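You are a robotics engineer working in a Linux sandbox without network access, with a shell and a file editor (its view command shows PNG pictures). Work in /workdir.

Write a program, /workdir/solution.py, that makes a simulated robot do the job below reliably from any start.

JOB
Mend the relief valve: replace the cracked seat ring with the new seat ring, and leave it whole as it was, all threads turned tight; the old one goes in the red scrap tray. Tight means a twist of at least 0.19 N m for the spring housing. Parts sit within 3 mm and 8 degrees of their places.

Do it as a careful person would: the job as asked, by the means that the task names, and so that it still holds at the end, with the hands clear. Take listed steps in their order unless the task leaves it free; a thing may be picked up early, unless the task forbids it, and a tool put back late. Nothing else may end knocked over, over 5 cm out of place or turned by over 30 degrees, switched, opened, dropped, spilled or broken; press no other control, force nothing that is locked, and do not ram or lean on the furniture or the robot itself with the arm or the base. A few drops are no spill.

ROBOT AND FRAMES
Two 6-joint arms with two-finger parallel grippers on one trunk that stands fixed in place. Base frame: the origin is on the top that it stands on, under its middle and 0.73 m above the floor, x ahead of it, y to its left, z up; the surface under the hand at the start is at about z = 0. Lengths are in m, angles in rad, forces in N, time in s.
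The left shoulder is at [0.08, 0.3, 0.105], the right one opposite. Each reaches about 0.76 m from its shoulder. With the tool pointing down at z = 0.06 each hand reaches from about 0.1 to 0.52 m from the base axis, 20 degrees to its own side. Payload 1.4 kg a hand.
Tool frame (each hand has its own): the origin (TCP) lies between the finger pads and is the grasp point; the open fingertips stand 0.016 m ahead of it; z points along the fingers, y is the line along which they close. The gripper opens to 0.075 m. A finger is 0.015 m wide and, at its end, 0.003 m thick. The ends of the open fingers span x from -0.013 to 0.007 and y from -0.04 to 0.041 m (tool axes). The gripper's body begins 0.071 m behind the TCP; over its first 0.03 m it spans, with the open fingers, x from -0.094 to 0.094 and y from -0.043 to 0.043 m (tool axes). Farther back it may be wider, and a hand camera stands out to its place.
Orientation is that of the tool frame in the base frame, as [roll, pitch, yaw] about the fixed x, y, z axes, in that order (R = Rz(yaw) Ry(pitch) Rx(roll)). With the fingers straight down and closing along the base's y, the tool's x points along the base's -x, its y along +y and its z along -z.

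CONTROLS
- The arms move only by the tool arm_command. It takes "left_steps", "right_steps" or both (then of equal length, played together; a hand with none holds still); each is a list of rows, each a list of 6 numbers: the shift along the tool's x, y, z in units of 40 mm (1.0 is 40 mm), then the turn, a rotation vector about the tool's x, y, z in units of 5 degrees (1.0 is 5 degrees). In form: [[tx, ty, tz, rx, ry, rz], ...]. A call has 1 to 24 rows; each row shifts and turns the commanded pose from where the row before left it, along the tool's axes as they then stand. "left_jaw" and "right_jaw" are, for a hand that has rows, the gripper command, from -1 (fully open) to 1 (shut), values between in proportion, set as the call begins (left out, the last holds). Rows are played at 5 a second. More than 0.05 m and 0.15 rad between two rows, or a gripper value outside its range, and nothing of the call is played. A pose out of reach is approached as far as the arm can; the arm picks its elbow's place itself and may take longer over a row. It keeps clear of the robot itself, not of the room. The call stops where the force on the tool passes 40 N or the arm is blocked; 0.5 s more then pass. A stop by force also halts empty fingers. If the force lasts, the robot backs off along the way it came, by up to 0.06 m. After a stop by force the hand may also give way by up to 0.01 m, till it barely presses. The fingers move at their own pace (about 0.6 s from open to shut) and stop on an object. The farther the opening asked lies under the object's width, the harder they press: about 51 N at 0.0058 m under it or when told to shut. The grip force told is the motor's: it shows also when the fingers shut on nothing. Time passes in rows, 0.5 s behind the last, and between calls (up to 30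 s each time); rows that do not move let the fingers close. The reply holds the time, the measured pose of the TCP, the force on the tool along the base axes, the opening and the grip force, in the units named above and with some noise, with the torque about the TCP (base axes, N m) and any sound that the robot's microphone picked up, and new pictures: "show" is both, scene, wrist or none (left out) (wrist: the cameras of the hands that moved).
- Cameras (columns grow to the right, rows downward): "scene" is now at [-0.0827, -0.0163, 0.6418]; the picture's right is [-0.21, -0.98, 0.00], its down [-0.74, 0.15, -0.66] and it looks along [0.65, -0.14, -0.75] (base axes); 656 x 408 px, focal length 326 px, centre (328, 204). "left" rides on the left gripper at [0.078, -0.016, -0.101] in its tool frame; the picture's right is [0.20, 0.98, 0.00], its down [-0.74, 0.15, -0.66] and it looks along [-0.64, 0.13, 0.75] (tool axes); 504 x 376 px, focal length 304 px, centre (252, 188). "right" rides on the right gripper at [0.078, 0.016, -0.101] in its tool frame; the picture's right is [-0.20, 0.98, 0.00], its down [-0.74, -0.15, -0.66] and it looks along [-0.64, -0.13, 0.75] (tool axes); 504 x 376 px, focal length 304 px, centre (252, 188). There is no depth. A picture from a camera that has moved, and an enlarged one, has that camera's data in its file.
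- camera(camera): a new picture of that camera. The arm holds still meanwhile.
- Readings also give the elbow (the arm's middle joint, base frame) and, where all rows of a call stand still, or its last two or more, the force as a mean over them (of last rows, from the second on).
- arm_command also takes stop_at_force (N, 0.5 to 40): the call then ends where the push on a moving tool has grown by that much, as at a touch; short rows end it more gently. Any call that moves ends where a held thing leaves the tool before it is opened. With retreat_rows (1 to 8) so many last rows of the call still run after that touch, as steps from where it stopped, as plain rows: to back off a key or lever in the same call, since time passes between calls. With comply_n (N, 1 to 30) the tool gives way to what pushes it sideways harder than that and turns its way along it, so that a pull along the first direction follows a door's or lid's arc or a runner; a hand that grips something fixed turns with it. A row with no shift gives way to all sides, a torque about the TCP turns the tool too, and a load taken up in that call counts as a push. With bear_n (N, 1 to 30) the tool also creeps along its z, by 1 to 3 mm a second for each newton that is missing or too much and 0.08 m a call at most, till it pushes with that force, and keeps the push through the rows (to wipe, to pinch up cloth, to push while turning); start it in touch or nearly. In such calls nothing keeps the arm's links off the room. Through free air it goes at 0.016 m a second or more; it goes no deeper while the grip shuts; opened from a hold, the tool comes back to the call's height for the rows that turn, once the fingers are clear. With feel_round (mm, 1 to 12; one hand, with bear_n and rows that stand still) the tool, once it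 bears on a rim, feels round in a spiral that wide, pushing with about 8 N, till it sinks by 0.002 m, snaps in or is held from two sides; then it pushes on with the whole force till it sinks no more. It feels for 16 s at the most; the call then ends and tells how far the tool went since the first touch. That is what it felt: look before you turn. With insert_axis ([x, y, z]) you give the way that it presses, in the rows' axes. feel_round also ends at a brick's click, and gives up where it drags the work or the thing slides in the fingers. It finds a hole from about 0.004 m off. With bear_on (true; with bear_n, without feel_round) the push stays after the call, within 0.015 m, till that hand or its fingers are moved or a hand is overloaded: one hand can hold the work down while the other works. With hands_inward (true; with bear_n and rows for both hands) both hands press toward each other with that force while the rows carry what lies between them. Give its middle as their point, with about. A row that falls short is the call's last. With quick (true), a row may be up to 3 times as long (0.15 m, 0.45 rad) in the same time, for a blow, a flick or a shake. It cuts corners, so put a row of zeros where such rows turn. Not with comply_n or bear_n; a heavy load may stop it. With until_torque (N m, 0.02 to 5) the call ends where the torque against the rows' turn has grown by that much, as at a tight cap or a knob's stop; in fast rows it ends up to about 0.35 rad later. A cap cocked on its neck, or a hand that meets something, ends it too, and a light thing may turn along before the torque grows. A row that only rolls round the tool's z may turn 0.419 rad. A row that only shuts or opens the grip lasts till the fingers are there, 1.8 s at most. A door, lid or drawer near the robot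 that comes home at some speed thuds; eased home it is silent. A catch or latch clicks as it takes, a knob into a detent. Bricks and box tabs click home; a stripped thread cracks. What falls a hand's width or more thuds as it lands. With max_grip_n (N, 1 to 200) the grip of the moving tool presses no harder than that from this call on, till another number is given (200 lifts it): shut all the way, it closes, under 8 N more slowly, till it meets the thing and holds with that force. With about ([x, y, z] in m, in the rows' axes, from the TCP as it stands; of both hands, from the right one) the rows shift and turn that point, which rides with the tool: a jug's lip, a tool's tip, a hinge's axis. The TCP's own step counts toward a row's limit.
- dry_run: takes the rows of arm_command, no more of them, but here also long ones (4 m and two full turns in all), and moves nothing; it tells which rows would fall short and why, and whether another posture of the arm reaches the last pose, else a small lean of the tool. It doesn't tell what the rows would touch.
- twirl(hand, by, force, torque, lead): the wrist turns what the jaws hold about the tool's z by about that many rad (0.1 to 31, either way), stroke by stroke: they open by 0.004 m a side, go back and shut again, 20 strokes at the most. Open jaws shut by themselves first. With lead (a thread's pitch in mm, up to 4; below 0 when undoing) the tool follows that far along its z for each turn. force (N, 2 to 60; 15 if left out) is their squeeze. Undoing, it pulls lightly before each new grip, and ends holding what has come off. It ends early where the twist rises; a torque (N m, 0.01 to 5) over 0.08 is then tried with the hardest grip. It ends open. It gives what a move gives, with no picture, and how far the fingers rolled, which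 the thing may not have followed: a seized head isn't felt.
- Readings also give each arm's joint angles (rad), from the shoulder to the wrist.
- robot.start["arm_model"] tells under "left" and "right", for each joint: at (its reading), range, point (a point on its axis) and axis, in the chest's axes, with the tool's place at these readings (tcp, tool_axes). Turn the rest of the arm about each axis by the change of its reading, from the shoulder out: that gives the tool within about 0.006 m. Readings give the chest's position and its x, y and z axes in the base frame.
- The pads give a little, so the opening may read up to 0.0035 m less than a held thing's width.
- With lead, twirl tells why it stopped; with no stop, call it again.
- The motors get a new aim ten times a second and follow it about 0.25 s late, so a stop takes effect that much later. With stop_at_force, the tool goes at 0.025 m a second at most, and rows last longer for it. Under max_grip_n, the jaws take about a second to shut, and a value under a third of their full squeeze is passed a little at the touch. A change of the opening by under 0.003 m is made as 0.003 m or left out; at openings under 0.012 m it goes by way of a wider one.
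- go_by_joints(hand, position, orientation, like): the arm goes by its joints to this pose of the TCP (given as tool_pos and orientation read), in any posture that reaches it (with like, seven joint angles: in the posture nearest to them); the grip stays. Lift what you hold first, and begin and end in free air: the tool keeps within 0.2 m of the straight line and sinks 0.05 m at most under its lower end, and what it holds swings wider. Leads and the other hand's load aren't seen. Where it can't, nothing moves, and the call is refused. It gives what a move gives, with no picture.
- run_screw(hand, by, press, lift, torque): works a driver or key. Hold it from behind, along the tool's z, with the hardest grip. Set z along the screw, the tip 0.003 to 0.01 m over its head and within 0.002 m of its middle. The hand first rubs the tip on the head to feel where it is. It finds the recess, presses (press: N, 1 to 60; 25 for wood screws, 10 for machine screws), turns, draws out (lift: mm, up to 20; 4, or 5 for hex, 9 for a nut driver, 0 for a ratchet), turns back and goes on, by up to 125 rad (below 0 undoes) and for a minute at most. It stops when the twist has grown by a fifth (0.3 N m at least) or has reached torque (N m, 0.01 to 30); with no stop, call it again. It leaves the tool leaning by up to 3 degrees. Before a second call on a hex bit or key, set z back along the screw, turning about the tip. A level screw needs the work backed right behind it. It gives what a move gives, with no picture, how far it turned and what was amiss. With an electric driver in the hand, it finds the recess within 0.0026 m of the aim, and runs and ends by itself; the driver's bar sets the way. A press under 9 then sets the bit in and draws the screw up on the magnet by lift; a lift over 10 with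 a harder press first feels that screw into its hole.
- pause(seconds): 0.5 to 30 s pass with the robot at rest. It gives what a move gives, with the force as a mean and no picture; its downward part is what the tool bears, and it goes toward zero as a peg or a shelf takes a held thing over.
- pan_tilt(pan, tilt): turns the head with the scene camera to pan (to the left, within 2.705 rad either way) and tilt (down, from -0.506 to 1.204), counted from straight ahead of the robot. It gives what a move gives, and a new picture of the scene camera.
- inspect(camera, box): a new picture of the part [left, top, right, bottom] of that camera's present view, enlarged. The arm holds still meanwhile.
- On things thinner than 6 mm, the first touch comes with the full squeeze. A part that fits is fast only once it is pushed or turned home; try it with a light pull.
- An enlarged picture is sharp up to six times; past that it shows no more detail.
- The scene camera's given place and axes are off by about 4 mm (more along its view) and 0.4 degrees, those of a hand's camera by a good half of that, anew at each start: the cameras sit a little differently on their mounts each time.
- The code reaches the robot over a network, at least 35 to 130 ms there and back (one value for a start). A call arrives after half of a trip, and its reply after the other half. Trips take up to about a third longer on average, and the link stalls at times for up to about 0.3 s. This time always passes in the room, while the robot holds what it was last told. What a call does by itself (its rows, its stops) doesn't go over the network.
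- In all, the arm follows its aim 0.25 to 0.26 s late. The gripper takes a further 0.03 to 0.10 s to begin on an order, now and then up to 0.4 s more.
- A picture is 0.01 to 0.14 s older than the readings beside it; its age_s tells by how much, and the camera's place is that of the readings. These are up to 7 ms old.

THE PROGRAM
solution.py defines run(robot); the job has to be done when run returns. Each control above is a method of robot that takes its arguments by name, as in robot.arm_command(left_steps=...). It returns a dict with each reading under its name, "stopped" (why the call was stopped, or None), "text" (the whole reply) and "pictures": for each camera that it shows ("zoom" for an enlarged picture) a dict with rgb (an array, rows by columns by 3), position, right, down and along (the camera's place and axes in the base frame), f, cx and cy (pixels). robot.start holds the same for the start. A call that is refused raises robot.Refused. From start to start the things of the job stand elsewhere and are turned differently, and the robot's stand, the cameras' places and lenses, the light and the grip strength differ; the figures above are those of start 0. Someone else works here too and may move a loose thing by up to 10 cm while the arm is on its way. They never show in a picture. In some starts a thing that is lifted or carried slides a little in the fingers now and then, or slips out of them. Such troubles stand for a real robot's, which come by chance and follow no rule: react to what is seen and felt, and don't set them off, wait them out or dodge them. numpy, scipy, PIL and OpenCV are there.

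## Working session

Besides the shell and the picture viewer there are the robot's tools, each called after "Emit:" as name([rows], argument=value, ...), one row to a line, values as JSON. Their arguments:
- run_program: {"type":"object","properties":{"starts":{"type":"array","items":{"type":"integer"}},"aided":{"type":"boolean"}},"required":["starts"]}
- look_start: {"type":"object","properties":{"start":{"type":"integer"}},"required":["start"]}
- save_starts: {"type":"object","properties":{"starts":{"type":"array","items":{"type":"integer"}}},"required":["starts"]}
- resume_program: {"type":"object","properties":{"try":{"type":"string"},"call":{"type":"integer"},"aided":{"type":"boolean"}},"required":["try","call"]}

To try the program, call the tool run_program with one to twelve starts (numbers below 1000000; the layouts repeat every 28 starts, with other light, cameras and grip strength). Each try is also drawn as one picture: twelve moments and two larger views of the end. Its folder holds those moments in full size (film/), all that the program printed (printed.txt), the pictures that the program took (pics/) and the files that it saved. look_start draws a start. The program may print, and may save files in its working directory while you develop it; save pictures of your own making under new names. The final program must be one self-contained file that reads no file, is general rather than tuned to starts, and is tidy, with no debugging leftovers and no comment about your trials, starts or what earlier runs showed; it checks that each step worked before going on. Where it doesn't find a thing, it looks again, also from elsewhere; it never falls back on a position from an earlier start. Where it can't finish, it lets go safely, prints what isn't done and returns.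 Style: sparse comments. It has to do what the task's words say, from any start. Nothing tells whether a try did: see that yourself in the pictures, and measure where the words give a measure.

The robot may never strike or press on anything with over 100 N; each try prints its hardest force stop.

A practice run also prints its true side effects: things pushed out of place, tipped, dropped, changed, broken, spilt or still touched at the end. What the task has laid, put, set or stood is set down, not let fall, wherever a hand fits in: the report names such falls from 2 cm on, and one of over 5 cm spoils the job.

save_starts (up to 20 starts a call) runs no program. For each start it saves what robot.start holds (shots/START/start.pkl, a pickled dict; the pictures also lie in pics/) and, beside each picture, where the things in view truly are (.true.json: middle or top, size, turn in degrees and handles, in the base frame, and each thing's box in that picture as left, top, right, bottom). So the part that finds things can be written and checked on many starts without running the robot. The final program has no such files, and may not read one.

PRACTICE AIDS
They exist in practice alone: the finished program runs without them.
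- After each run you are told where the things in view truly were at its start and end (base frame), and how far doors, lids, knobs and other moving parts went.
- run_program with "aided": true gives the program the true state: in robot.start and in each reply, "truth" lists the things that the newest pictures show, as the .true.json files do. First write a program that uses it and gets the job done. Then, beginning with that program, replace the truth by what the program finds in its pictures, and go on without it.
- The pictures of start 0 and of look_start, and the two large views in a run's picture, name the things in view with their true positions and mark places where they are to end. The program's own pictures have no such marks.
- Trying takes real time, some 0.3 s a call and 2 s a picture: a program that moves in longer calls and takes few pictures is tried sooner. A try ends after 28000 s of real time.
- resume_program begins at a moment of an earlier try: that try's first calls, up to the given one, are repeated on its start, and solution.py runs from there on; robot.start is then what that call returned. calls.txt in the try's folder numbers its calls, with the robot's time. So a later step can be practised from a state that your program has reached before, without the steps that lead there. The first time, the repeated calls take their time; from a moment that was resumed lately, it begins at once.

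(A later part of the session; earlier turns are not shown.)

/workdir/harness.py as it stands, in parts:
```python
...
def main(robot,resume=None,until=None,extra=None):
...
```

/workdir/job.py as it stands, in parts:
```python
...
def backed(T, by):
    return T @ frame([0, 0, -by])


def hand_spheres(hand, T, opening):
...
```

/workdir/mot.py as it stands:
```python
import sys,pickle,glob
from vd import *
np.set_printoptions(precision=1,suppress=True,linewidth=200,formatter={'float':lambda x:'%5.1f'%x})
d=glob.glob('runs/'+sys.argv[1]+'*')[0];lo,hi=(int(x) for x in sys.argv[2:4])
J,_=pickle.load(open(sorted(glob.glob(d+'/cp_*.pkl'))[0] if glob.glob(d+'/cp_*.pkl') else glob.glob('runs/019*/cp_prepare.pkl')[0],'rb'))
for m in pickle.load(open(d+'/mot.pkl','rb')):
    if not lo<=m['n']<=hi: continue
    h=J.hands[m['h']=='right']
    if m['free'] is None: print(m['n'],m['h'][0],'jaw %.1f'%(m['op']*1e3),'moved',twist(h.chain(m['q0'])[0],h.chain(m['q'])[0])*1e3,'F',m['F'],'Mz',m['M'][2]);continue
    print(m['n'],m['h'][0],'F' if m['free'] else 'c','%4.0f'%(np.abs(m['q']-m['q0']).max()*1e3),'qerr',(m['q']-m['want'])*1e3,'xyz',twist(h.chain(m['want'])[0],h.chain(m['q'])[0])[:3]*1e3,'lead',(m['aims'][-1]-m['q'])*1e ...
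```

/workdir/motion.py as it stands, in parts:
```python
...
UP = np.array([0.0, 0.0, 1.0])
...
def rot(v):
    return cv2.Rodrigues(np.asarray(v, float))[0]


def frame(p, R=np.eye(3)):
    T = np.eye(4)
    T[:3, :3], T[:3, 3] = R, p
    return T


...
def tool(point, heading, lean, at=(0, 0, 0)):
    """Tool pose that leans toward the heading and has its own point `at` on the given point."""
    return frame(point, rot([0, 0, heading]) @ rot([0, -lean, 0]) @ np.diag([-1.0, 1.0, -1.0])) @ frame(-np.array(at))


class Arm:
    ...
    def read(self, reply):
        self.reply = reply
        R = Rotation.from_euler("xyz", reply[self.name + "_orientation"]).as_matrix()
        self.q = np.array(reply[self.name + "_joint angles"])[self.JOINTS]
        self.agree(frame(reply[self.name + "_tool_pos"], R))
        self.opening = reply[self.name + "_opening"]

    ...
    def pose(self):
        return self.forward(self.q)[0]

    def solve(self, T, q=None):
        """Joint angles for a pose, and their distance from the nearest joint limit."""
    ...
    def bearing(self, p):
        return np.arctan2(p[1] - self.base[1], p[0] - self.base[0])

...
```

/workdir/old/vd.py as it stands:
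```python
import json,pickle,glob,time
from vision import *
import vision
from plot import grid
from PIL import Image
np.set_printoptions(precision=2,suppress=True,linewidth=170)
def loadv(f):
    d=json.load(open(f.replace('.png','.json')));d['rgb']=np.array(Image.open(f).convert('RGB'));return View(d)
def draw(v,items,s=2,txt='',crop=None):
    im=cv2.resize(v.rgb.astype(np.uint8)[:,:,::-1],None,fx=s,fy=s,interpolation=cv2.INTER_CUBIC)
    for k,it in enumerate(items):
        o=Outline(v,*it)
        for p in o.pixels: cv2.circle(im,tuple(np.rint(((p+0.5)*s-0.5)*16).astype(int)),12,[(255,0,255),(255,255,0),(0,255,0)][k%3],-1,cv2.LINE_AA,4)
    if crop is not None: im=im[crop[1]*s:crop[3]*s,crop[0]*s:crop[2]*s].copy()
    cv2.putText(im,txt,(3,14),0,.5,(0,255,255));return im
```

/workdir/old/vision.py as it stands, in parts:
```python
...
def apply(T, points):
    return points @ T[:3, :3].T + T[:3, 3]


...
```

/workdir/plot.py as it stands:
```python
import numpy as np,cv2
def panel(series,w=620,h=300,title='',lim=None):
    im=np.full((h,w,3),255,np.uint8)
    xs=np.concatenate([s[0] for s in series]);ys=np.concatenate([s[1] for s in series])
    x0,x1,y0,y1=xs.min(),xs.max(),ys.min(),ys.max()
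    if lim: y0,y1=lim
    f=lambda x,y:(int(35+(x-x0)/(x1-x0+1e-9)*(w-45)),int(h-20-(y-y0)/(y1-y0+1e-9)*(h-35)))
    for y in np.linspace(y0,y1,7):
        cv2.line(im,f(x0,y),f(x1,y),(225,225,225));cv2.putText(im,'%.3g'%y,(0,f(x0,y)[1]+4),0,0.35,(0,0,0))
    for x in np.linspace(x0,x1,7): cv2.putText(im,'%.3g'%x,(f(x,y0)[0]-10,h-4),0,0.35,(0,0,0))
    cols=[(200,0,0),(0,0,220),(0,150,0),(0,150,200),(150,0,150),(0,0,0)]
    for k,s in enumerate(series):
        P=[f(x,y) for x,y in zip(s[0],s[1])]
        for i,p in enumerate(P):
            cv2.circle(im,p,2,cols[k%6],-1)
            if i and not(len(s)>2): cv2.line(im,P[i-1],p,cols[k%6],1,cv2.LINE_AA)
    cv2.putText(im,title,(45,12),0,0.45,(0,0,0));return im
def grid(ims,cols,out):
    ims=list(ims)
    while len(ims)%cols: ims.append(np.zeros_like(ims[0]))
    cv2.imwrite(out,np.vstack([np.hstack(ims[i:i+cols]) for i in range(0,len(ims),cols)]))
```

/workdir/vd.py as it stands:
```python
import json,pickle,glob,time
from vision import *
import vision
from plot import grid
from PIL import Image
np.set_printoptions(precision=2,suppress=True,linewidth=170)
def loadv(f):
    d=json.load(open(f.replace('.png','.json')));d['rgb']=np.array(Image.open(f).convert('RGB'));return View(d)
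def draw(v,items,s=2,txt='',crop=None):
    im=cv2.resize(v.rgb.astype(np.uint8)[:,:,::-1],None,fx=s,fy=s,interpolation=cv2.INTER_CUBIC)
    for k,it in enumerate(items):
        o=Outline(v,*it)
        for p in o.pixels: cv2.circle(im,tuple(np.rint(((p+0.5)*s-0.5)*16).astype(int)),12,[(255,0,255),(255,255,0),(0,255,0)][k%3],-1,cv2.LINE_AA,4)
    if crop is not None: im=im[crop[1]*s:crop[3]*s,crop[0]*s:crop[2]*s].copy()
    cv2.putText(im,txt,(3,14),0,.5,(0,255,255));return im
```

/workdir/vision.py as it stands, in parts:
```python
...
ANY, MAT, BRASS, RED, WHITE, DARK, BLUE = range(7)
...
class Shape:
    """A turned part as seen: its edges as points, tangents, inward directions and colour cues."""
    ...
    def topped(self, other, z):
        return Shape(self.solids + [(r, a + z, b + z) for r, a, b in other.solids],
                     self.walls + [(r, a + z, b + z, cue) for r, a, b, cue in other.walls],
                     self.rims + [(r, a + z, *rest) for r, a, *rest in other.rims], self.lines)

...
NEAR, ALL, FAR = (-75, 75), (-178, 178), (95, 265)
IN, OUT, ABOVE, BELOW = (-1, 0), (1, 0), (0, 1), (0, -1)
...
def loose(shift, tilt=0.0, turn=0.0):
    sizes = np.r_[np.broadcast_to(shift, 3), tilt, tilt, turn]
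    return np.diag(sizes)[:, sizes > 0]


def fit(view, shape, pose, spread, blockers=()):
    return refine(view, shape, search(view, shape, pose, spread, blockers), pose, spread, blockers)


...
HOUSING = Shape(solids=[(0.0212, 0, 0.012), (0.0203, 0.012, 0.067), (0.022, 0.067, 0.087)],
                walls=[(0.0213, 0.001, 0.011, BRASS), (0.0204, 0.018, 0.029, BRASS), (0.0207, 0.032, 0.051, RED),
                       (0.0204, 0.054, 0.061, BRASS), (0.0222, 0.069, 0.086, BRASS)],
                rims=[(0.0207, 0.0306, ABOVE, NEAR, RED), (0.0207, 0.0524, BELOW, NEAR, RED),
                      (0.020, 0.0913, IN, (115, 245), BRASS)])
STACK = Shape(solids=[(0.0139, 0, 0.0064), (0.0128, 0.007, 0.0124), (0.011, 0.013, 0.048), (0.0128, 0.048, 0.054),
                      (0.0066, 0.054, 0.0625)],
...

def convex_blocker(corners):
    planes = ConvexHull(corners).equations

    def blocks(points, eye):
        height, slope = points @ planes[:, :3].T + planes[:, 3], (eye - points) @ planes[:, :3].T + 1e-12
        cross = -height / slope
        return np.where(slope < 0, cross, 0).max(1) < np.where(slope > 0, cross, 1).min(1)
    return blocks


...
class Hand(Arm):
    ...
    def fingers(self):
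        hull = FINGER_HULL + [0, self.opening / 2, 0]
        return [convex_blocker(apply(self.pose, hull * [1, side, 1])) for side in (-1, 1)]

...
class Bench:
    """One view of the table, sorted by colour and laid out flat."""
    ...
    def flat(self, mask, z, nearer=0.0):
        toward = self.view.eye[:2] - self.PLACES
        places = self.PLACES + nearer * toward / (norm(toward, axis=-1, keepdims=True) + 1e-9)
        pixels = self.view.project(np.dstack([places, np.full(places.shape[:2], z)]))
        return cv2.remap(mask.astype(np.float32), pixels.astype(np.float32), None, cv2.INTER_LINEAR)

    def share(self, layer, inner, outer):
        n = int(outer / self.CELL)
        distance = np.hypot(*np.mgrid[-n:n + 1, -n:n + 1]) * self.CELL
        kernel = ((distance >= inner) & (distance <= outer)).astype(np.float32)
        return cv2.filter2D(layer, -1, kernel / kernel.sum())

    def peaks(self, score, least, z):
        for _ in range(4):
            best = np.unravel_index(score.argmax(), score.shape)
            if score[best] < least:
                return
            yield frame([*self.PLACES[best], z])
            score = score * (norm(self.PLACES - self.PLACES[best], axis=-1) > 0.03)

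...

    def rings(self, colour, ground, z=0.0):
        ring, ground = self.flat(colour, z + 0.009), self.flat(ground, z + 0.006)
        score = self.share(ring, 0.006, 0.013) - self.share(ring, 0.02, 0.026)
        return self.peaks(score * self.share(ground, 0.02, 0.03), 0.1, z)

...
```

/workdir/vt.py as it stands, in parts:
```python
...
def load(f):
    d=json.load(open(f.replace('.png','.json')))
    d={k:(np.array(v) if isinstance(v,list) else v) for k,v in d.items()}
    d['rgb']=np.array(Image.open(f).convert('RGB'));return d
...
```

View /workdir/tmp/m.png

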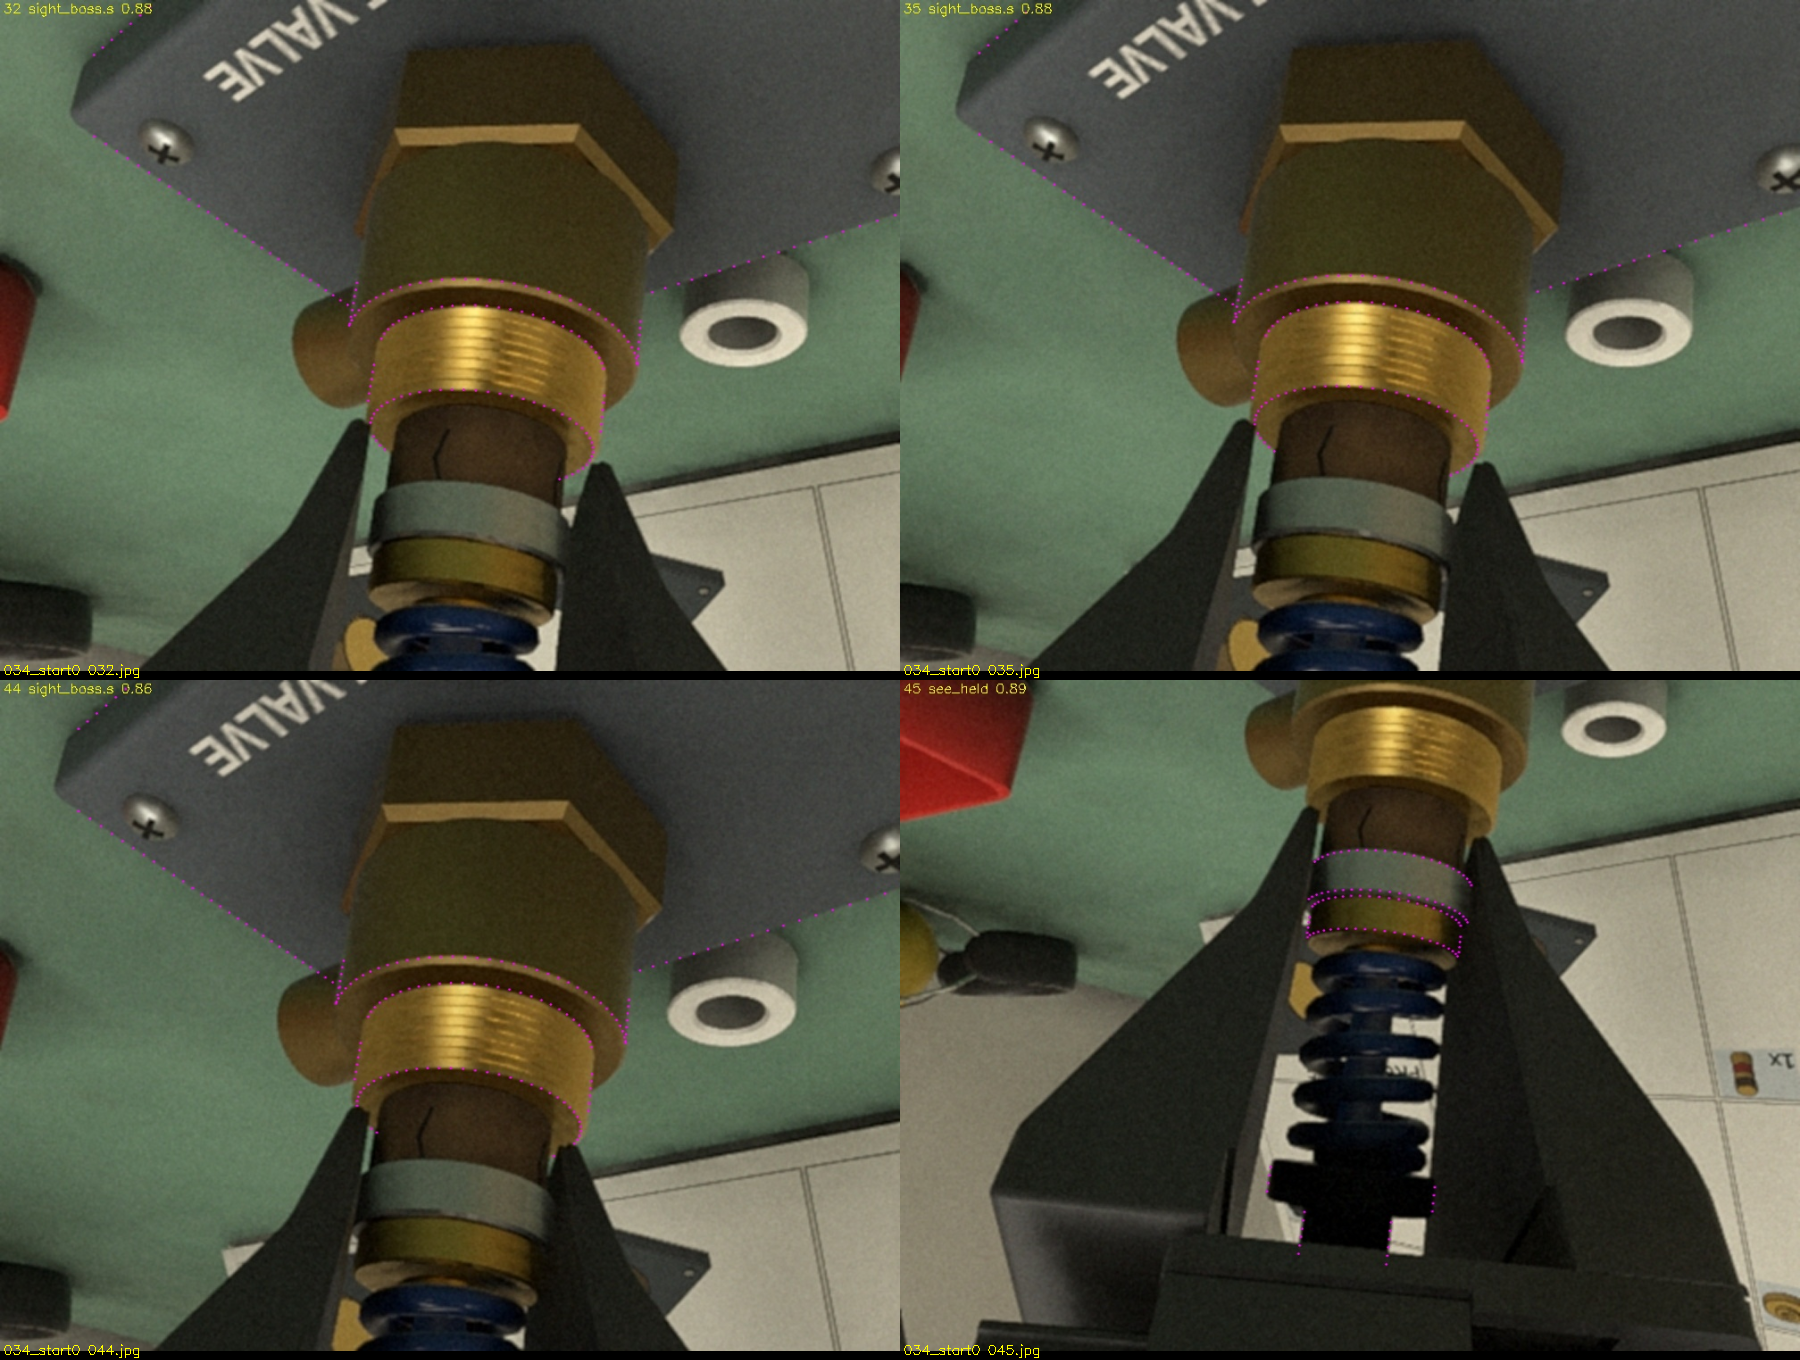

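```bash
cd /workdir; cat > qstat.py <<'EOF'
import pickle,numpy as np,glob,sys
np.set_printoptions(precision=1,suppress=True,linewidth=200,formatter={'float':lambda x:'%5.1f'%x})
for d in sorted(sum((glob.glob('runs/'+a+'*') for a in sys.argv[1:]),[])):
    M=pickle.load(open(d+'/mot.pkl','rb'))
    for h in ('left','right'):
        E=[];W=[]
        for m in M:
            if m['h']==h and m['free'] and np.abs(m['q']-m['q0']).max()>0.02:
                e=m['q']-m['want'];lead=m['aims'][-1]-m['want']
                if np.abs(e).max()<0.04: E.append(e*1e3);W.append(np.sign(lead)*(np.abs(m['want']-m['q0'])>0.01))
        E=np.array(E);W=np.array(W)
        if not len(E): continue
        print(d[5:],h[0],len(E),'+',np.array([np.median(E[W[:,j]>0,j]) for j in range(6)]),'-',np.array([np.median(E[W[:,j]<0,j]) for j in range(6)]),'sd',np.array([np.std(E[W[:,j]!=0,j]) for j in range(6)]))
EOF
python qstat.py 029 030 034 2>/dev/null
```

```text
029_start0 l 41 + [  4.5  -0.4   2.4   0.2  -0.4   4.3] - [  0.0  -0.1   5.9   3.7  -5.2  -3.7] sd [  4.2   4.9   7.6   5.7   6.6   4.9]
029_start0 r 36 + [ -1.0  -2.0  -3.5   0.8  -1.6  -1.2] - [  0.7   0.5   1.4   4.6  -1.8  -0.5] sd [  2.2   4.8   8.9   7.4   3.0   3.9]
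029_start1 l 32 + [  1.7  -2.4  -2.5  -2.5   1.4 -10.6] - [ -1.6   0.6   4.8  -2.2   0.8   2.1] sd [  3.8   3.9   6.7   6.9   3.1   7.5]
029_start1 r 40 + [  1.2  -5.3   1.4  -5.0   3.8   8.6] - [  0.5   3.6   9.6   2.2  -4.0  -3.0] sd [  3.0   5.8  11.8   8.2   6.0   5.7]
029_start2 l 15 + [  0.1   1.6   1.6   4.0  -0.4   9.1] - [  0.8   0.8  -1.5   0.7   5.1  -0.5] sd [  2.0   4.1   2.5   3.0   3.7   5.2]
029_start2 r 36 + [  1.0  -3.1   0.0  -2.6  -2.6  -3.3] - [  0.3  -0.2   4.5   0.5  -2.0   9.3] sd [  1.7   4.1   6.8   8.1   3.3   7.1]
029_start5 l 41 + [  2.6  -2.2  -0.1  -5.4   0.6   0.2] - [  0.4   3.5   5.6   1.1  -1.2  -1.0] sd [  3.4   5.5   5.8   5.3   4.9   4.5]
029_start5 r 36 + [  0.6   0.7   0.7  -3.4  -1.1  -3.1] - [ -0.3  -1.3   5.8  -2.7   3.2   8.9] sd [  2.3   4.6   9.3  11.5   5.0   8.1]
030_start1 l 60 + [  1.8  -2.1   0.3  -2.1   1.8  -4.1] - [ -1.8   0.8   1.6   3.2  -1.1   3.3] sd [  4.8   6.6   7.3   6.5   3.8   6.6]
030_start1 r 14 + [  0.6 -13.0  -1.3  -3.6   4.4   5.9] - [  0.2   2.0  20.8   1.9  -1.3  -1.5] sd [  2.5   6.1  11.4   7.1   7.1   6.6]
030_start2 l 15 + [  0.8   1.9  -2.3   1.7  -3.0   8.0] - [ -2.9   3.5   0.5   1.6  -0.3   0.2] sd [  1.7   4.2   4.3   2.7   1.4   4.3]
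030_start2 r 63 + [  0.6  -1.7   1.8  -2.0  -2.7  -1.2] - [  0.0  -0.1   1.5   1.6  -1.5   7.5] sd [  1.8   5.5   6.1   7.0   4.2   7.0]
030_start5 l 15 + [ -0.7  -3.1   0.7  -2.5   6.5  -2.3] - [  2.4   1.9   5.2   3.3  -3.3  -1.6] sd [  3.8   4.6   5.5   5.2   6.3   6.1]
030_start5 r 63 + [  0.5  -1.3   2.6  -2.2  -0.9  -2.8] - [ -0.3   2.5   3.7   0.8   0.9   6.8] sd [  2.1   6.2   6.8   7.2   4.5   6.9]
034_start0 l 42 + [ -0.1   1.8   5.8  -2.3   0.1  -5.1] - [ -0.7   4.2  11.4   0.5  -4.0   3.3] sd [  2.4   5.3   6.6   4.7   6.8   4.0]
034_start0 r 149 + [  0.2   0.6   0.7  -2.9   0.9  -0.5] - [  0.7  -0.3   3.2   1.8  -0.0  -0.5] sd [  2.9   6.9   9.4   6.8   5.1   5.2]
034_start2 l 20 + [  0.5   1.8  -0.6  -0.5  -2.4   3.8] - [ -1.9   3.2   2.1   1.2  -1.9   1.6] sd [  1.6   4.2   3.1   3.1   1.2   1.9]
034_start2 r 81 + [  0.0  -1.6   2.4  -1.6  -3.7  -0.4] - [ -0.8   1.8   3.1   0.5   6.9   5.1] sd [  2.1   5.1   5.9   7.3   5.9   5.7]
034_start6 l 83 + [  1.0   1.4   1.2   0.8   0.5   2.2] - [  0.0  -0.8   0.6  -1.5  -0.2  -0.9] sd [  3.6   6.0   8.9   9.3   3.9   6.0]
034_start6 r 22 + [  6.1   0.7   5.2  -5.2   4.6   nan] - [  2.2   6.0   2.9  -2.0   1.0  -1.7] sd [  2.4   8.2  12.5   7.9   3.5   3.7]
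```

```bash
cd /workdir; ls runs/034_start2/pics | tail -32 | grep png | tr '\n' ' '; python mot.py 034_start2 232 246 | cut -c1-190; sed -n 236,246p runs/034_start2/calls.txt
```

```text
262_zoom.png 264_zoom.png 268_zoom.png 270_zoom.png 277_zoom.png 278_scene.png 279_zoom.png 281_right.png 283_right.png 285_right.png 287_scene.png 288_scene.png 289_zoom.png 290_scene.png 291_scene.png 292_zoom.png 232 r F   98 qerr [  1.5  -1.8   3.4   0.5  -2.8   2.8] xyz [ -1.4  -0.7  -0.4] lead [  2.9  12.9   5.9  -9.4  10.0   3.0] Fz 2.8 Mz 0.02 op 74.9 0.0
234 r c    8 qerr [  0.0   0.0   0.0   0.0   0.0   0.0] xyz [  0.0   0.0   0.0] lead [  0.7  -1.7  -0.3 -11.3   7.1   2.1] Fz -1.6 Mz 0.03 op 74.9 0.1
235 r F    1 qerr [ -0.4   0.4  -0.4   1.0  -1.0   0.5] xyz [ -0.1  -0.1  -0.1] lead [  0.2  -0.4   0.3  -1.0   0.9  -0.6] Fz -1.8 Mz 0.0 op 74.9 0.0
236 r jaw 44.9 moved [  0.4   0.0   0.2   0.5  -3.2  -0.9] F [-0.5, -0.6, -0.7] Mz 0.04
238 r F   50 qerr [ -0.8   8.5  -1.1   2.1   0.3  -2.3] xyz [  0.3  -0.5  -2.6] lead [  0.8 -32.0 -19.8 -10.2  -2.1   2.8] Fz -5.8 Mz 0.0 op 44.9 30.1
240 r F  423 qerr [ -4.0 -93.9 303.8 -254.6   0.5  -4.1] xyz [  3.0   4.2 -43.0] lead [  0.0   0.0   0.0   0.0   0.0   0.0] Fz 1.0 Mz -0.04 op 19.1 0.1
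241 r jaw 0.0 moved [  0.3  -0.1  -0.0  -0.3  -1.8  -0.9] F [-0.4, 0.1, 0.2] Mz 0.06
242 r F    0 qerr [ -0.5   0.3  -0.3   0.0  -0.1  -0.4] xyz [  0.2   0.0  -0.0] lead [  0.5  -0.3   0.2   0.0   0.1   0.4] Fz 0.7 Mz 0.01 op 0.0 9.4
243 r jaw 74.5 moved [  0.0   0.0   0.0   0.0   0.0   0.0] F [1.1, 0.5, -0.6] Mz -0.01
244 r F 1429 qerr [ -1.6  -0.9  11.9  -6.4  15.5   5.9] xyz [ -1.3  -2.6  -3.1] lead [ -2.9  -8.4  -2.6  -2.6  -8.2  -0.3] Fz 2.9 Mz -0.06 op 74.5 0.1
236 342.3 s arm_command
237 342.3 s inspect
238 343.9 s arm_command
239 343.9 s inspect
240 345.8 s arm_command
241 347.5 s arm_command
242 348.3 s arm_command
243 349.7 s arm_command
244 353.9 s arm_command
245 353.9 s inspect
246 354.2 s camera
```

View /workdir/runs/034_start2/film.png

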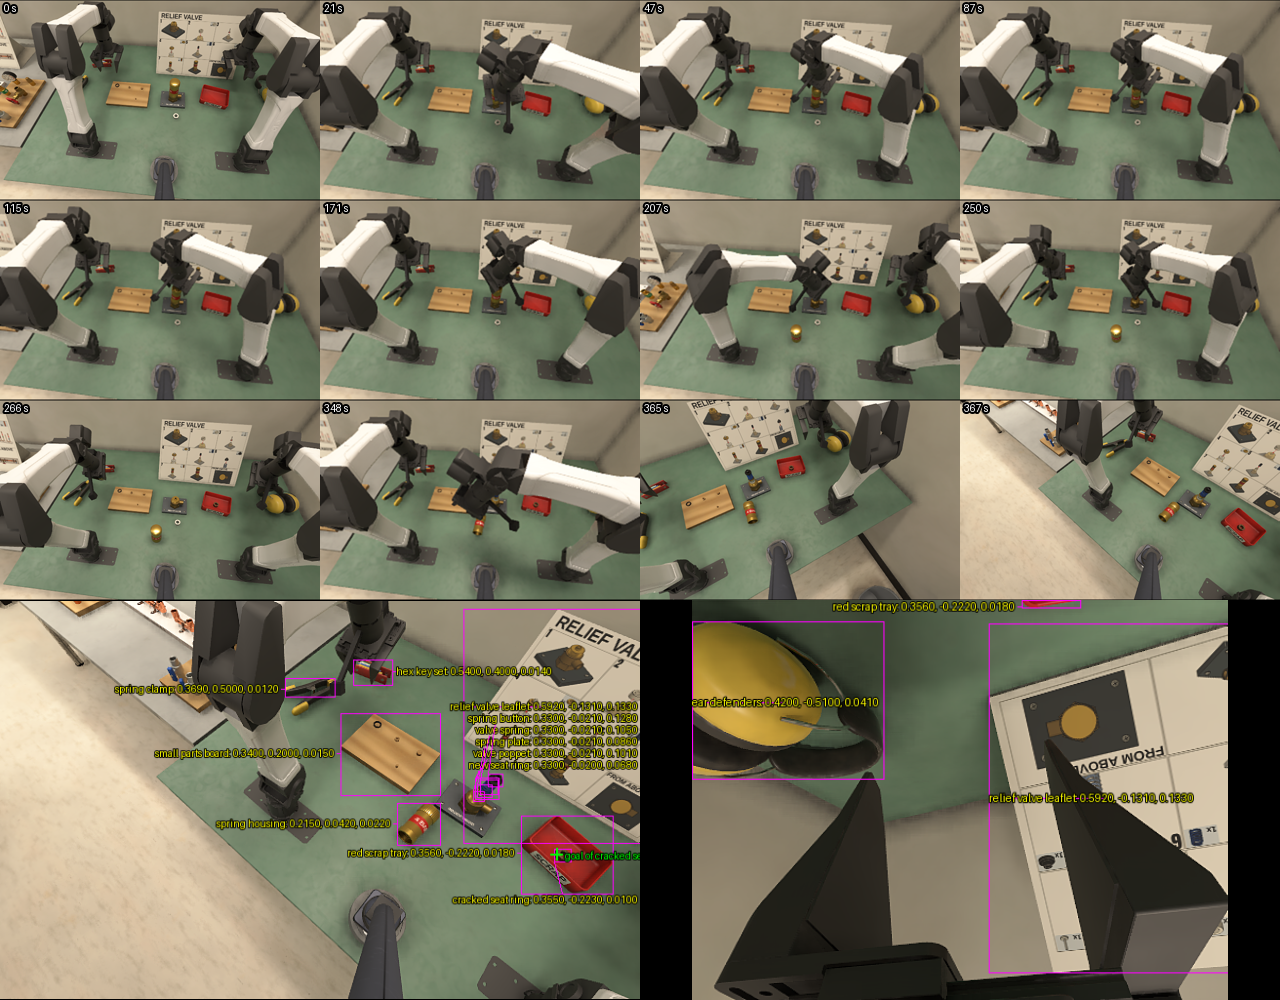

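```bash
cd /workdir; python - <<'EOF'
import cv2,numpy as np
from plot import grid
ims=[]
for n in ('278_scene','279_zoom','281_right','283_right','288_scene','289_zoom'):
    im=cv2.imread('runs/034_start2/pics/%s.png'%n);im=cv2.resize(im,(800,int(800*im.shape[0]/im.shape[1])));o=np.zeros((600,800,3),np.uint8);o[:im.shape[0]]=im[:600];ims.append(o)
grid(ims,2,'tmp/m.png')
EOF
```

```text
(no output)
```

View /workdir/tmp/m.png

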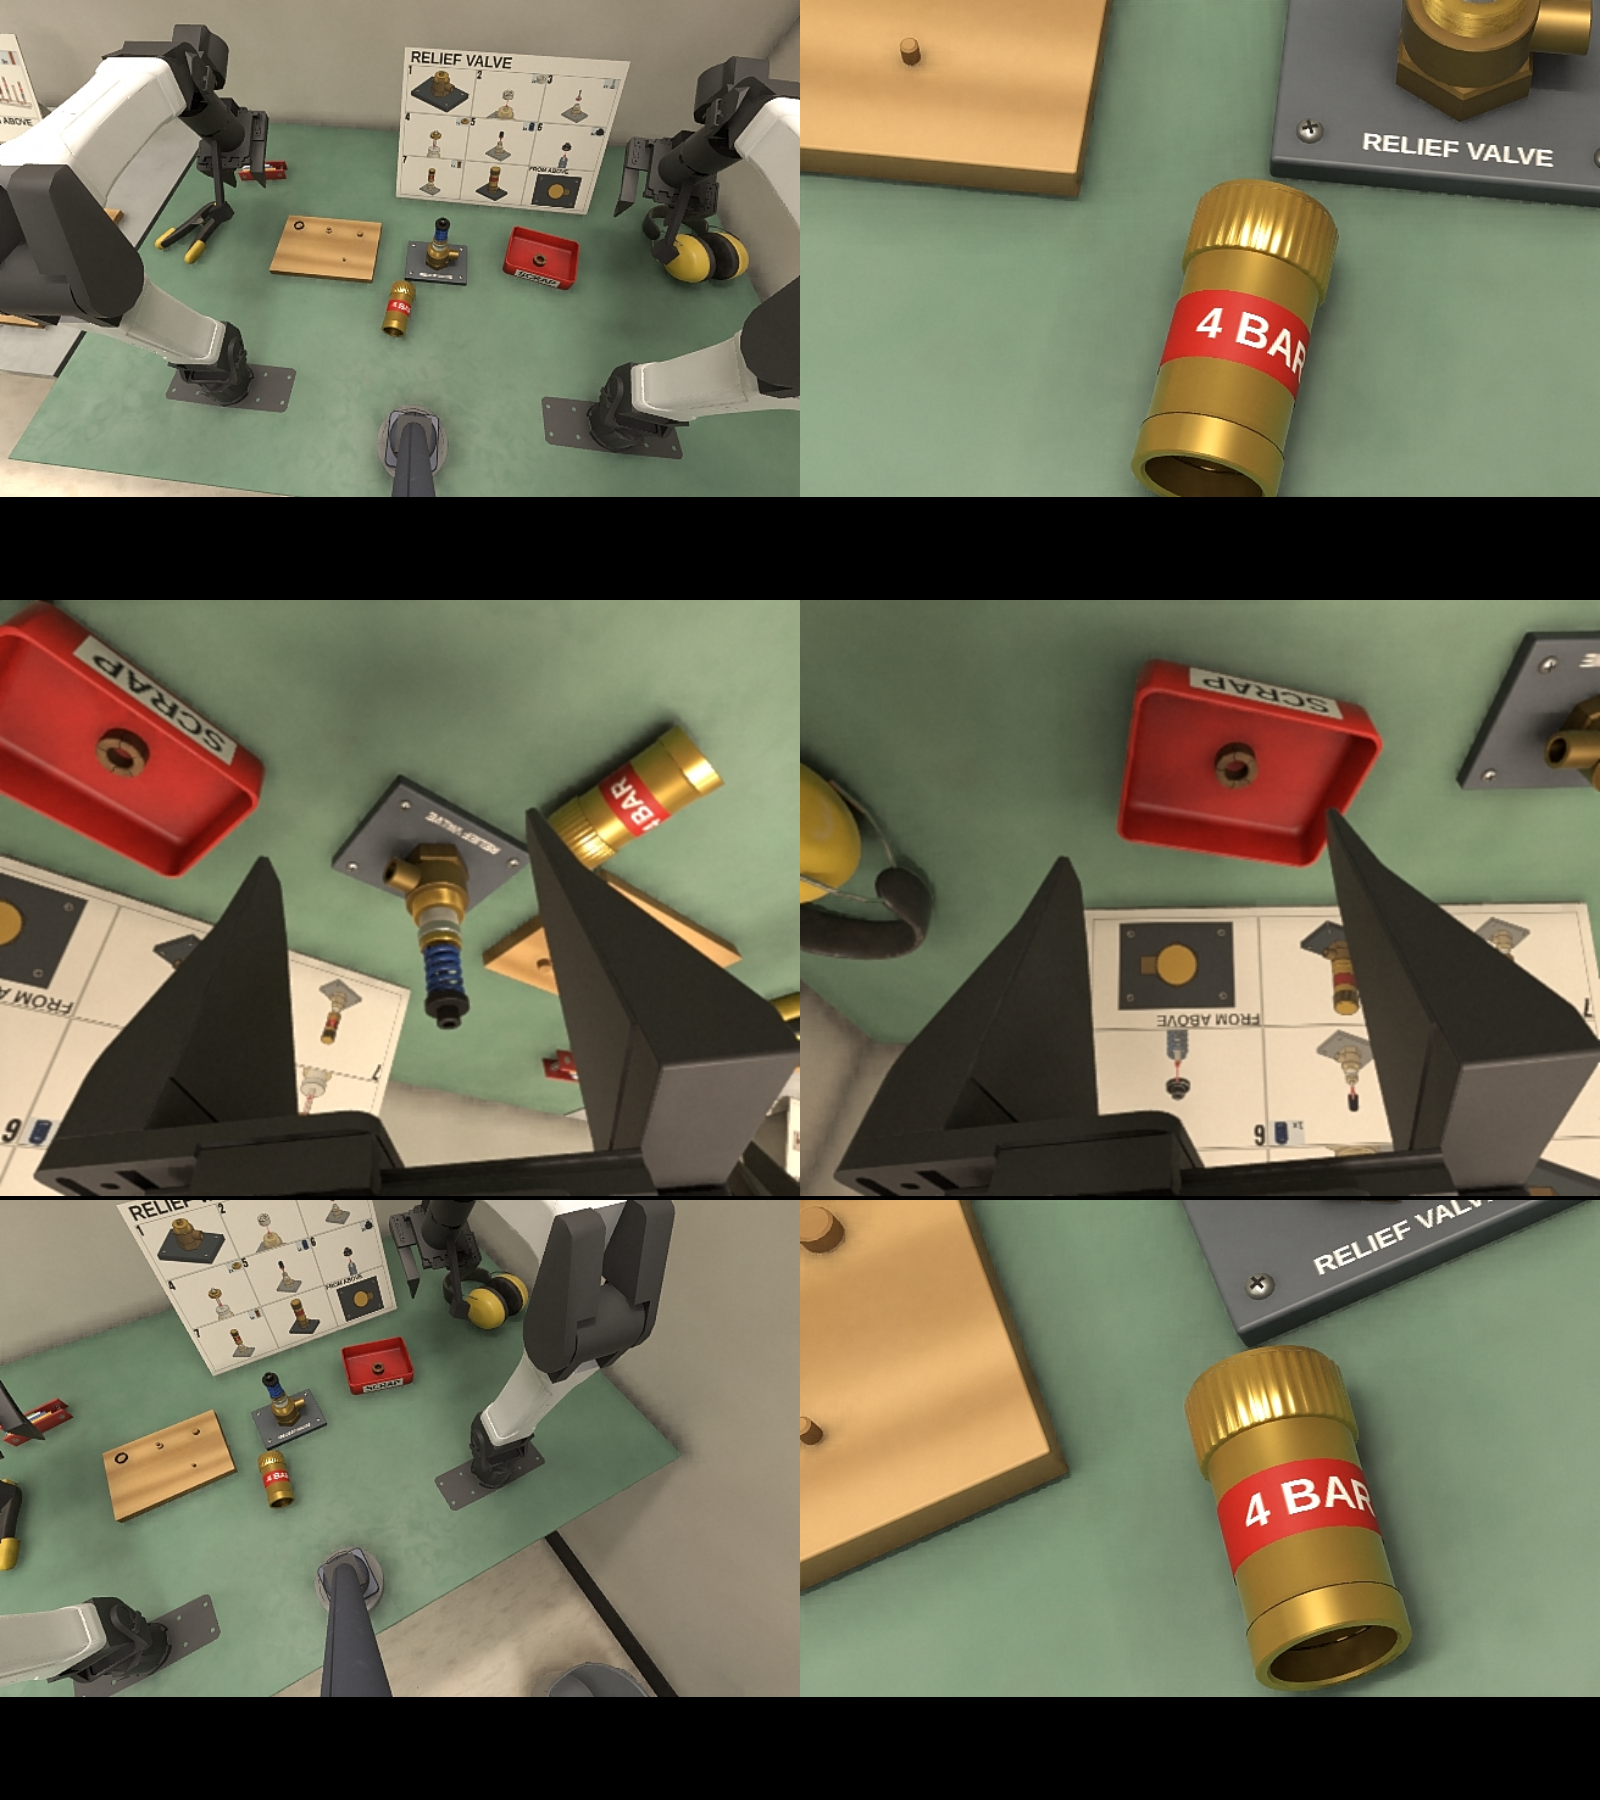

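```bash
cd /workdir; cat > t_right.py <<'EOF'
import pickle,numpy as np,time
from job import *
np.set_printoptions(precision=2,suppress=True,linewidth=200)
J,_=pickle.load(open('runs/034_start2/cp_fit_poppet.pkl','rb'));J.parked=None
print(J.main.limits.T)
def tumbled(centre,yaw,rise,gap=0):
    R=rot(yaw*UP)@rot([0,np.pi/2-rise,0])
    return frame([*(centre[:2]-0.046*R[:2,2]),gap+0.0222*np.cos(rise)],R)
def merit(hand,Ts):
    q=None;m=3
    for T in Ts:
        q,mg=hand.solve(T,q)
        low=(lambda c,r:(c[:,2]-r).min())(*hand_spheres(hand,T,0.075))
        m=min(m,mg/0.05,low/0.002)
        if m<0: break
    return m
for c in (np.array([0.2,0.04]),np.array([0.18,-0.1]),np.array([0.3,-0.15])):
  for hand in J.hands:
    print(c,hand.name,'radial %.2f'%norm(c-hand.base))
    for rel in np.radians(np.arange(-180,180,30)):
        yaw=hand.bearing(c)+rel;out=[]
        for flip in (0,1):
            for slant in (0.8,0.6,0.4,0.0):
                G=inv(tumbled(c,0,0))@tool([*(c+[0.028,0]),0.0222],np.pi*(1-flip),slant*(1-2*flip),(-0.002,0,0))
                m0=merit(hand,[tumbled(c,yaw,0)@G,backed(tumbled(c,yaw,0)@G,0.06)])
                if m0<0.5: continue
                ms=[(merit(hand,[tumbled(c,yaw+d*s,s*np.pi/2,0.012)@G for s in np.linspace(0,1,7)]+[tumbled(c,yaw+d,np.pi/2)@G]),d) for d in np.radians(np.arange(-150,180,30))]
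                ok=[int(round(np.degrees(d))) for m,d in ms if m>1]
                out.append('%s%.1f:%s'%('F' if flip else 'n',slant,min(ok,key=abs) if ok else '-'))
        print('  top dir rel %4d'%round(np.degrees(rel)),' '.join(out))
EOF
time python t_right.py
```

```text
[[-2.58 -1.54  0.03 -1.54  0.03 -2.06]
 [ 3.02  2.06  3.05  1.54  3.11  2.06]]
[0.2  0.04] left radial 0.30
  top dir rel -180 n0.8:-90 n0.6:-90 n0.4:-120 n0.0:-
  top dir rel -150 n0.8:60 n0.6:60 n0.4:90 n0.0:-
  top dir rel -120 n0.8:30 n0.6:30 n0.4:60 n0.0:- F0.8:30 F0.6:60 F0.4:60 F0.0:-
  top dir rel  -90 n0.6:0 n0.4:30 n0.0:- F0.8:0 F0.6:30 F0.4:30 F0.0:-
  top dir rel  -60 F0.4:0 F0.0:-
  top dir rel  -30 F0.0:-
  top dir rel    0 F0.0:-
  top dir rel   30 F0.0:-
  top dir rel   60 F0.4:0 F0.0:-
  top dir rel   90 n0.4:-30 n0.0:- F0.8:0 F0.6:-30 F0.4:-30 F0.0:-
  top dir rel  120 n0.8:-30 n0.6:-30 n0.4:-60 n0.0:- F0.8:-30 F0.6:-60 F0.4:-60 F0.0:-
  top dir rel  150 n0.8:-60 n0.6:-60 n0.4:-90 n0.0:-
[0.2  0.04] right radial 0.37
  top dir rel -180 n0.8:-120 n0.6:-120 n0.4:- n0.0:-
  top dir rel -150 n0.8:60 n0.6:90 n0.4:90 n0.0:-
  top dir rel -120 n0.8:30 n0.6:60 n0.4:60 n0.0:- F0.8:30 F0.6:60 F0.4:60 F0.0:-
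  top dir rel  -90 n0.6:30 n0.4:30 n0.0:- F0.6:30 F0.4:30 F0.0:-
  top dir rel  -60 F0.0:-
  top dir rel  -30 F0.0:-
  top dir rel    0 F0.0:-
  top dir rel   30 F0.0:-
  top dir rel   60 F0.0:-
  top dir rel   90 n0.6:-30 n0.4:-30 n0.0:- F0.6:-30 F0.4:-30 F0.0:-
  top dir rel  120 n0.8:-30 n0.6:-60 n0.4:-60 n0.0:- F0.8:-30 F0.6:-60 F0.4:-60 F0.0:-
  top dir rel  150 n0.8:-60 n0.6:-90 n0.4:-90 n0.0:-
[ 0.18 -0.1 ] left radial 0.42
  top dir rel -180 n0.8:-120 n0.6:-120 n0.4:- n0.0:-
  top dir rel -150 n0.8:90 n0.6:90 n0.4:90 n0.0:-
  top dir rel -120 n0.8:30 n0.6:60 n0.4:60 n0.0:- F0.8:60 F0.6:60 F0.4:60 F0.0:-
  top dir rel  -90 n0.4:30 n0.0:- F0.4:30 F0.0:-
  top dir rel  -60 F0.0:-
  top dir rel  -30 
  top dir rel    0 
  top dir rel   30 
  top dir rel   60 F0.0:-
  top dir rel   90 n0.4:-30 n0.0:- F0.4:-30 F0.0:-
  top dir rel  120 n0.8:-30 n0.6:-60 n0.4:-60 n0.0:- F0.8:-60 F0.6:-60 F0.4:-60 F0.0:-
  top dir rel  150 n0.8:-90 n0.6:-90 n0.4:-90 n0.0:-
[ 0.18 -0.1 ] right radial 0.23
  top dir rel -180 n0.8:-90 n0.6:-90 n0.4:-120 n0.0:-
  top dir rel -150 n0.8:60 n0.6:60 n0.4:90 n0.0:- F0.8:90
  top dir rel -120 n0.8:30 n0.6:30 n0.4:60 n0.0:- F0.8:60 F0.6:60 F0.4:60 F0.0:-
  top dir rel  -90 n0.4:30 n0.0:- F0.8:30 F0.6:30 F0.4:30 F0.0:-
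  top dir rel  -60 n0.0:- F0.4:0 F0.0:-
  top dir rel  -30 F0.0:-
  top dir rel    0 F0.0:-
  top dir rel   30 F0.0:-
  top dir rel   60 F0.4:0 F0.0:-
  top dir rel   90 n0.4:-30 n0.0:- F0.8:-30 F0.6:-30 F0.4:-30 F0.0:-
  top dir rel  120 n0.8:-30 n0.6:-30 n0.4:-60 n0.0:- F0.8:-60 F0.6:-60 F0.4:-60 F0.0:-
  top dir rel  150 n0.8:-60 n0.6:-60 n0.4:-90 n0.0:- F0.8:-90
[ 0.3  -0.15] left radial 0.51
  top dir rel -180 n0.8:- n0.6:- n0.4:-
  top dir rel -150 n0.8:- n0.6:- n0.4:-
  top dir rel -120 n0.8:- n0.6:- n0.4:- F0.8:- F0.6:- F0.4:-
  top dir rel  -90 
  top dir rel  -60 
  top dir rel  -30 
  top dir rel    0 
  top dir rel   30 
  top dir rel   60 
  top dir rel   90 
  top dir rel  120 n0.8:- n0.6:- n0.4:- F0.8:- F0.6:- F0.4:-
  top dir rel  150 n0.8:- n0.6:- n0.4:-
[ 0.3  -0.15] right radial 0.28
  top dir rel -180 n0.8:-90 n0.6:-120 n0.4:-120 n0.0:-
  top dir rel -150 n0.8:60 n0.6:60 n0.4:90 n0.0:-
  top dir rel -120 n0.8:30 n0.6:30 n0.4:60 n0.0:- F0.8:30 F0.6:60 F0.4:60 F0.0:-
  top dir rel  -90 n0.6:0 n0.4:30 n0.0:- F0.8:0 F0.6:30 F0.4:30 F0.0:-
  top dir rel  -60 n0.0:- F0.0:-
  top dir rel  -30 F0.0:-
  top dir rel    0 F0.0:-
  top dir rel   30 F0.0:-
  top dir rel   60 F0.4:0 F0.0:-
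  top dir rel   90 n0.4:-30 n0.0:- F0.8:0 F0.6:-30 F0.4:-30 F0.0:-
  top dir rel  120 n0.8:-30 n0.6:-30 n0.4:-60 n0.0:- F0.8:-30 F0.6:-60 F0.4:-60 F0.0:-
  top dir rel  150 n0.8:-60 n0.6:-60 n0.4:-90 n0.0:-
real	0m15.728s
user	0m15.628s
sys	0m0.075s
```

```bash
cd /workdir; python - <<'EOF'
s=open('vision.py').read()
def rep(a,b):
    global s
    assert s.count(a)==1,a
    s=s.replace(a,b)
rep('''STACK = Shape(''','''TOPPLED = HOUSING.topped(Shape(rims=[(0.0213, 0.0003, ABOVE, NEAR, BRASS), (0.0213, 0.0003, IN, FAR, BRASS),
                                     (0.0200, 0.0913, BELOW, NEAR, BRASS)]), 0)
STACK = Shape(''')
rep('''    def rings(self, colour''','''    def labels(self):
        red, brass = self.flat(self.red, 0.035), self.flat(self.brass, 0.035)
        return self.peaks(self.share(red, 0, 0.012) * np.minimum(self.share(brass, 0.016, 0.034), 0.4), 0.04, 0)

    def rings(self, colour''')
rep('''        return [convex_blocker(apply(self.pose, hull * [1, side, 1])) for side in (-1, 1)]''','''        return [convex_blocker(apply(self.pose, corners)) for corners in (hull, hull * [1, -1, 1], PALM)]''')
rep('''

def convex_blocker''','''PALM = np.array([[x, y, z] for x in (-0.05, 0.028) for y in (-0.08, 0.08) for z in (-0.09, -0.071)])


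def convex_blocker''')
open('vision.py','w').write(s)
EOF
cat > t_ly.py <<'EOF'
from vd import *
from job import *
def tumbled(band,yaw,rise,gap=0):
    R=rot(yaw*UP)@rot([0,np.pi/2-rise,0])
    return frame([*(band[:2]-0.0415*R[:2,2]),gap+0.0218*np.cos(rise)],R)
ims=[]
for wide,zoom in (('278_scene','279_zoom'),('288_scene','289_zoom'),('281_right','281_right')):
    b=Bench(loadv('runs/034_start2/pics/%s.png'%wide));v=loadv('runs/034_start2/pics/%s.png'%zoom)
    for spot in b.labels():
        t=time.time()
        out=[fit(v,TOPPLED,tumbled(spot[:3,3],yaw,0),loose([0.007,0.007,0.001],0,0.2)) for yaw in np.arange(12)*np.pi/6]
        best=max(out,key=lambda o:o[1])
        print(wide,spot[:3,3]*1e3,np.array([o[1] for o in out]),apply(best[0],[0,0,0.047])*1e3,time.time()-t)
        if best[1]>0.5: ims.append(cv2.resize(draw(v,[(TOPPLED,best[0])]),(900,600)))
v=loadv('runs/034_start6/pics/'+sorted(f for f in __import__('os').listdir('runs/034_start6/pics') if f.endswith('right.png'))[0])
im=cv2.resize(v.rgb.astype(np.uint8)[:,:,::-1],None,fx=1.6,fy=1.6)
J,_=pickle.load(open('runs/034_start6/cp_prepare.pkl','rb'));h=J.hands[1]
T=v.pose@inv(h.camera)
uv=np.stack(np.mgrid[0:504:4,0:376:4],-1).reshape(-1,2);xy=(uv-v.centre)/v.f;P=apply(v.pose,np.c_[xy,np.ones(len(xy))]*0.3)
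for p in uv[convex_blocker(apply(T,PALM))(P,v.eye)]: cv2.circle(im,tuple((p*1.6).astype(int)),1,(255,0,255))
ims.append(cv2.resize(im,(900,600)))
grid(ims,2,'tmp/m.png')
EOF
python t_ly.py
```

```text
278_scene [214.  48.   0.] [0.85 0.85 0.18 0.13 0.1  0.64 0.65 0.13 0.1  0.12 0.12 0.84] [216.4   39.87  23.51] 2.436978816986084
278_scene [210.  18.   0.] [0.85 0.13 0.14 0.14 0.07 0.2  0.64 0.64 0.12 0.14 0.11 0.84] [216.38  39.87  23.55] 2.3059167861938477
288_scene [214.  48.   0.] [0.83 0.16 0.12 0.09 0.11 0.53 0.49 0.12 0.08 0.12 0.09 0.83] [216.42  38.88  23.35] 2.124441623687744
288_scene [208.  18.   0.] [0.83 0.11 0.14 0.13 0.08 0.16 0.53 0.49 0.11 0.13 0.09 0.84] [216.41  38.87  23.37] 2.219696283340454
281_right [208.  22.   0.] [0.83 0.22 0.27 0.34 0.24 0.58 0.58 0.57 0.2  0.23 0.75 0.83] [216.62  36.1   21.44] 2.287565231323242
281_right [214.  52.   0.] [0.83 0.22 0.2  0.34 0.21 0.58 0.6  0.25 0.34 0.22 0.19 0.83] [216.75  36.51  21.03] 2.2147674560546875
```

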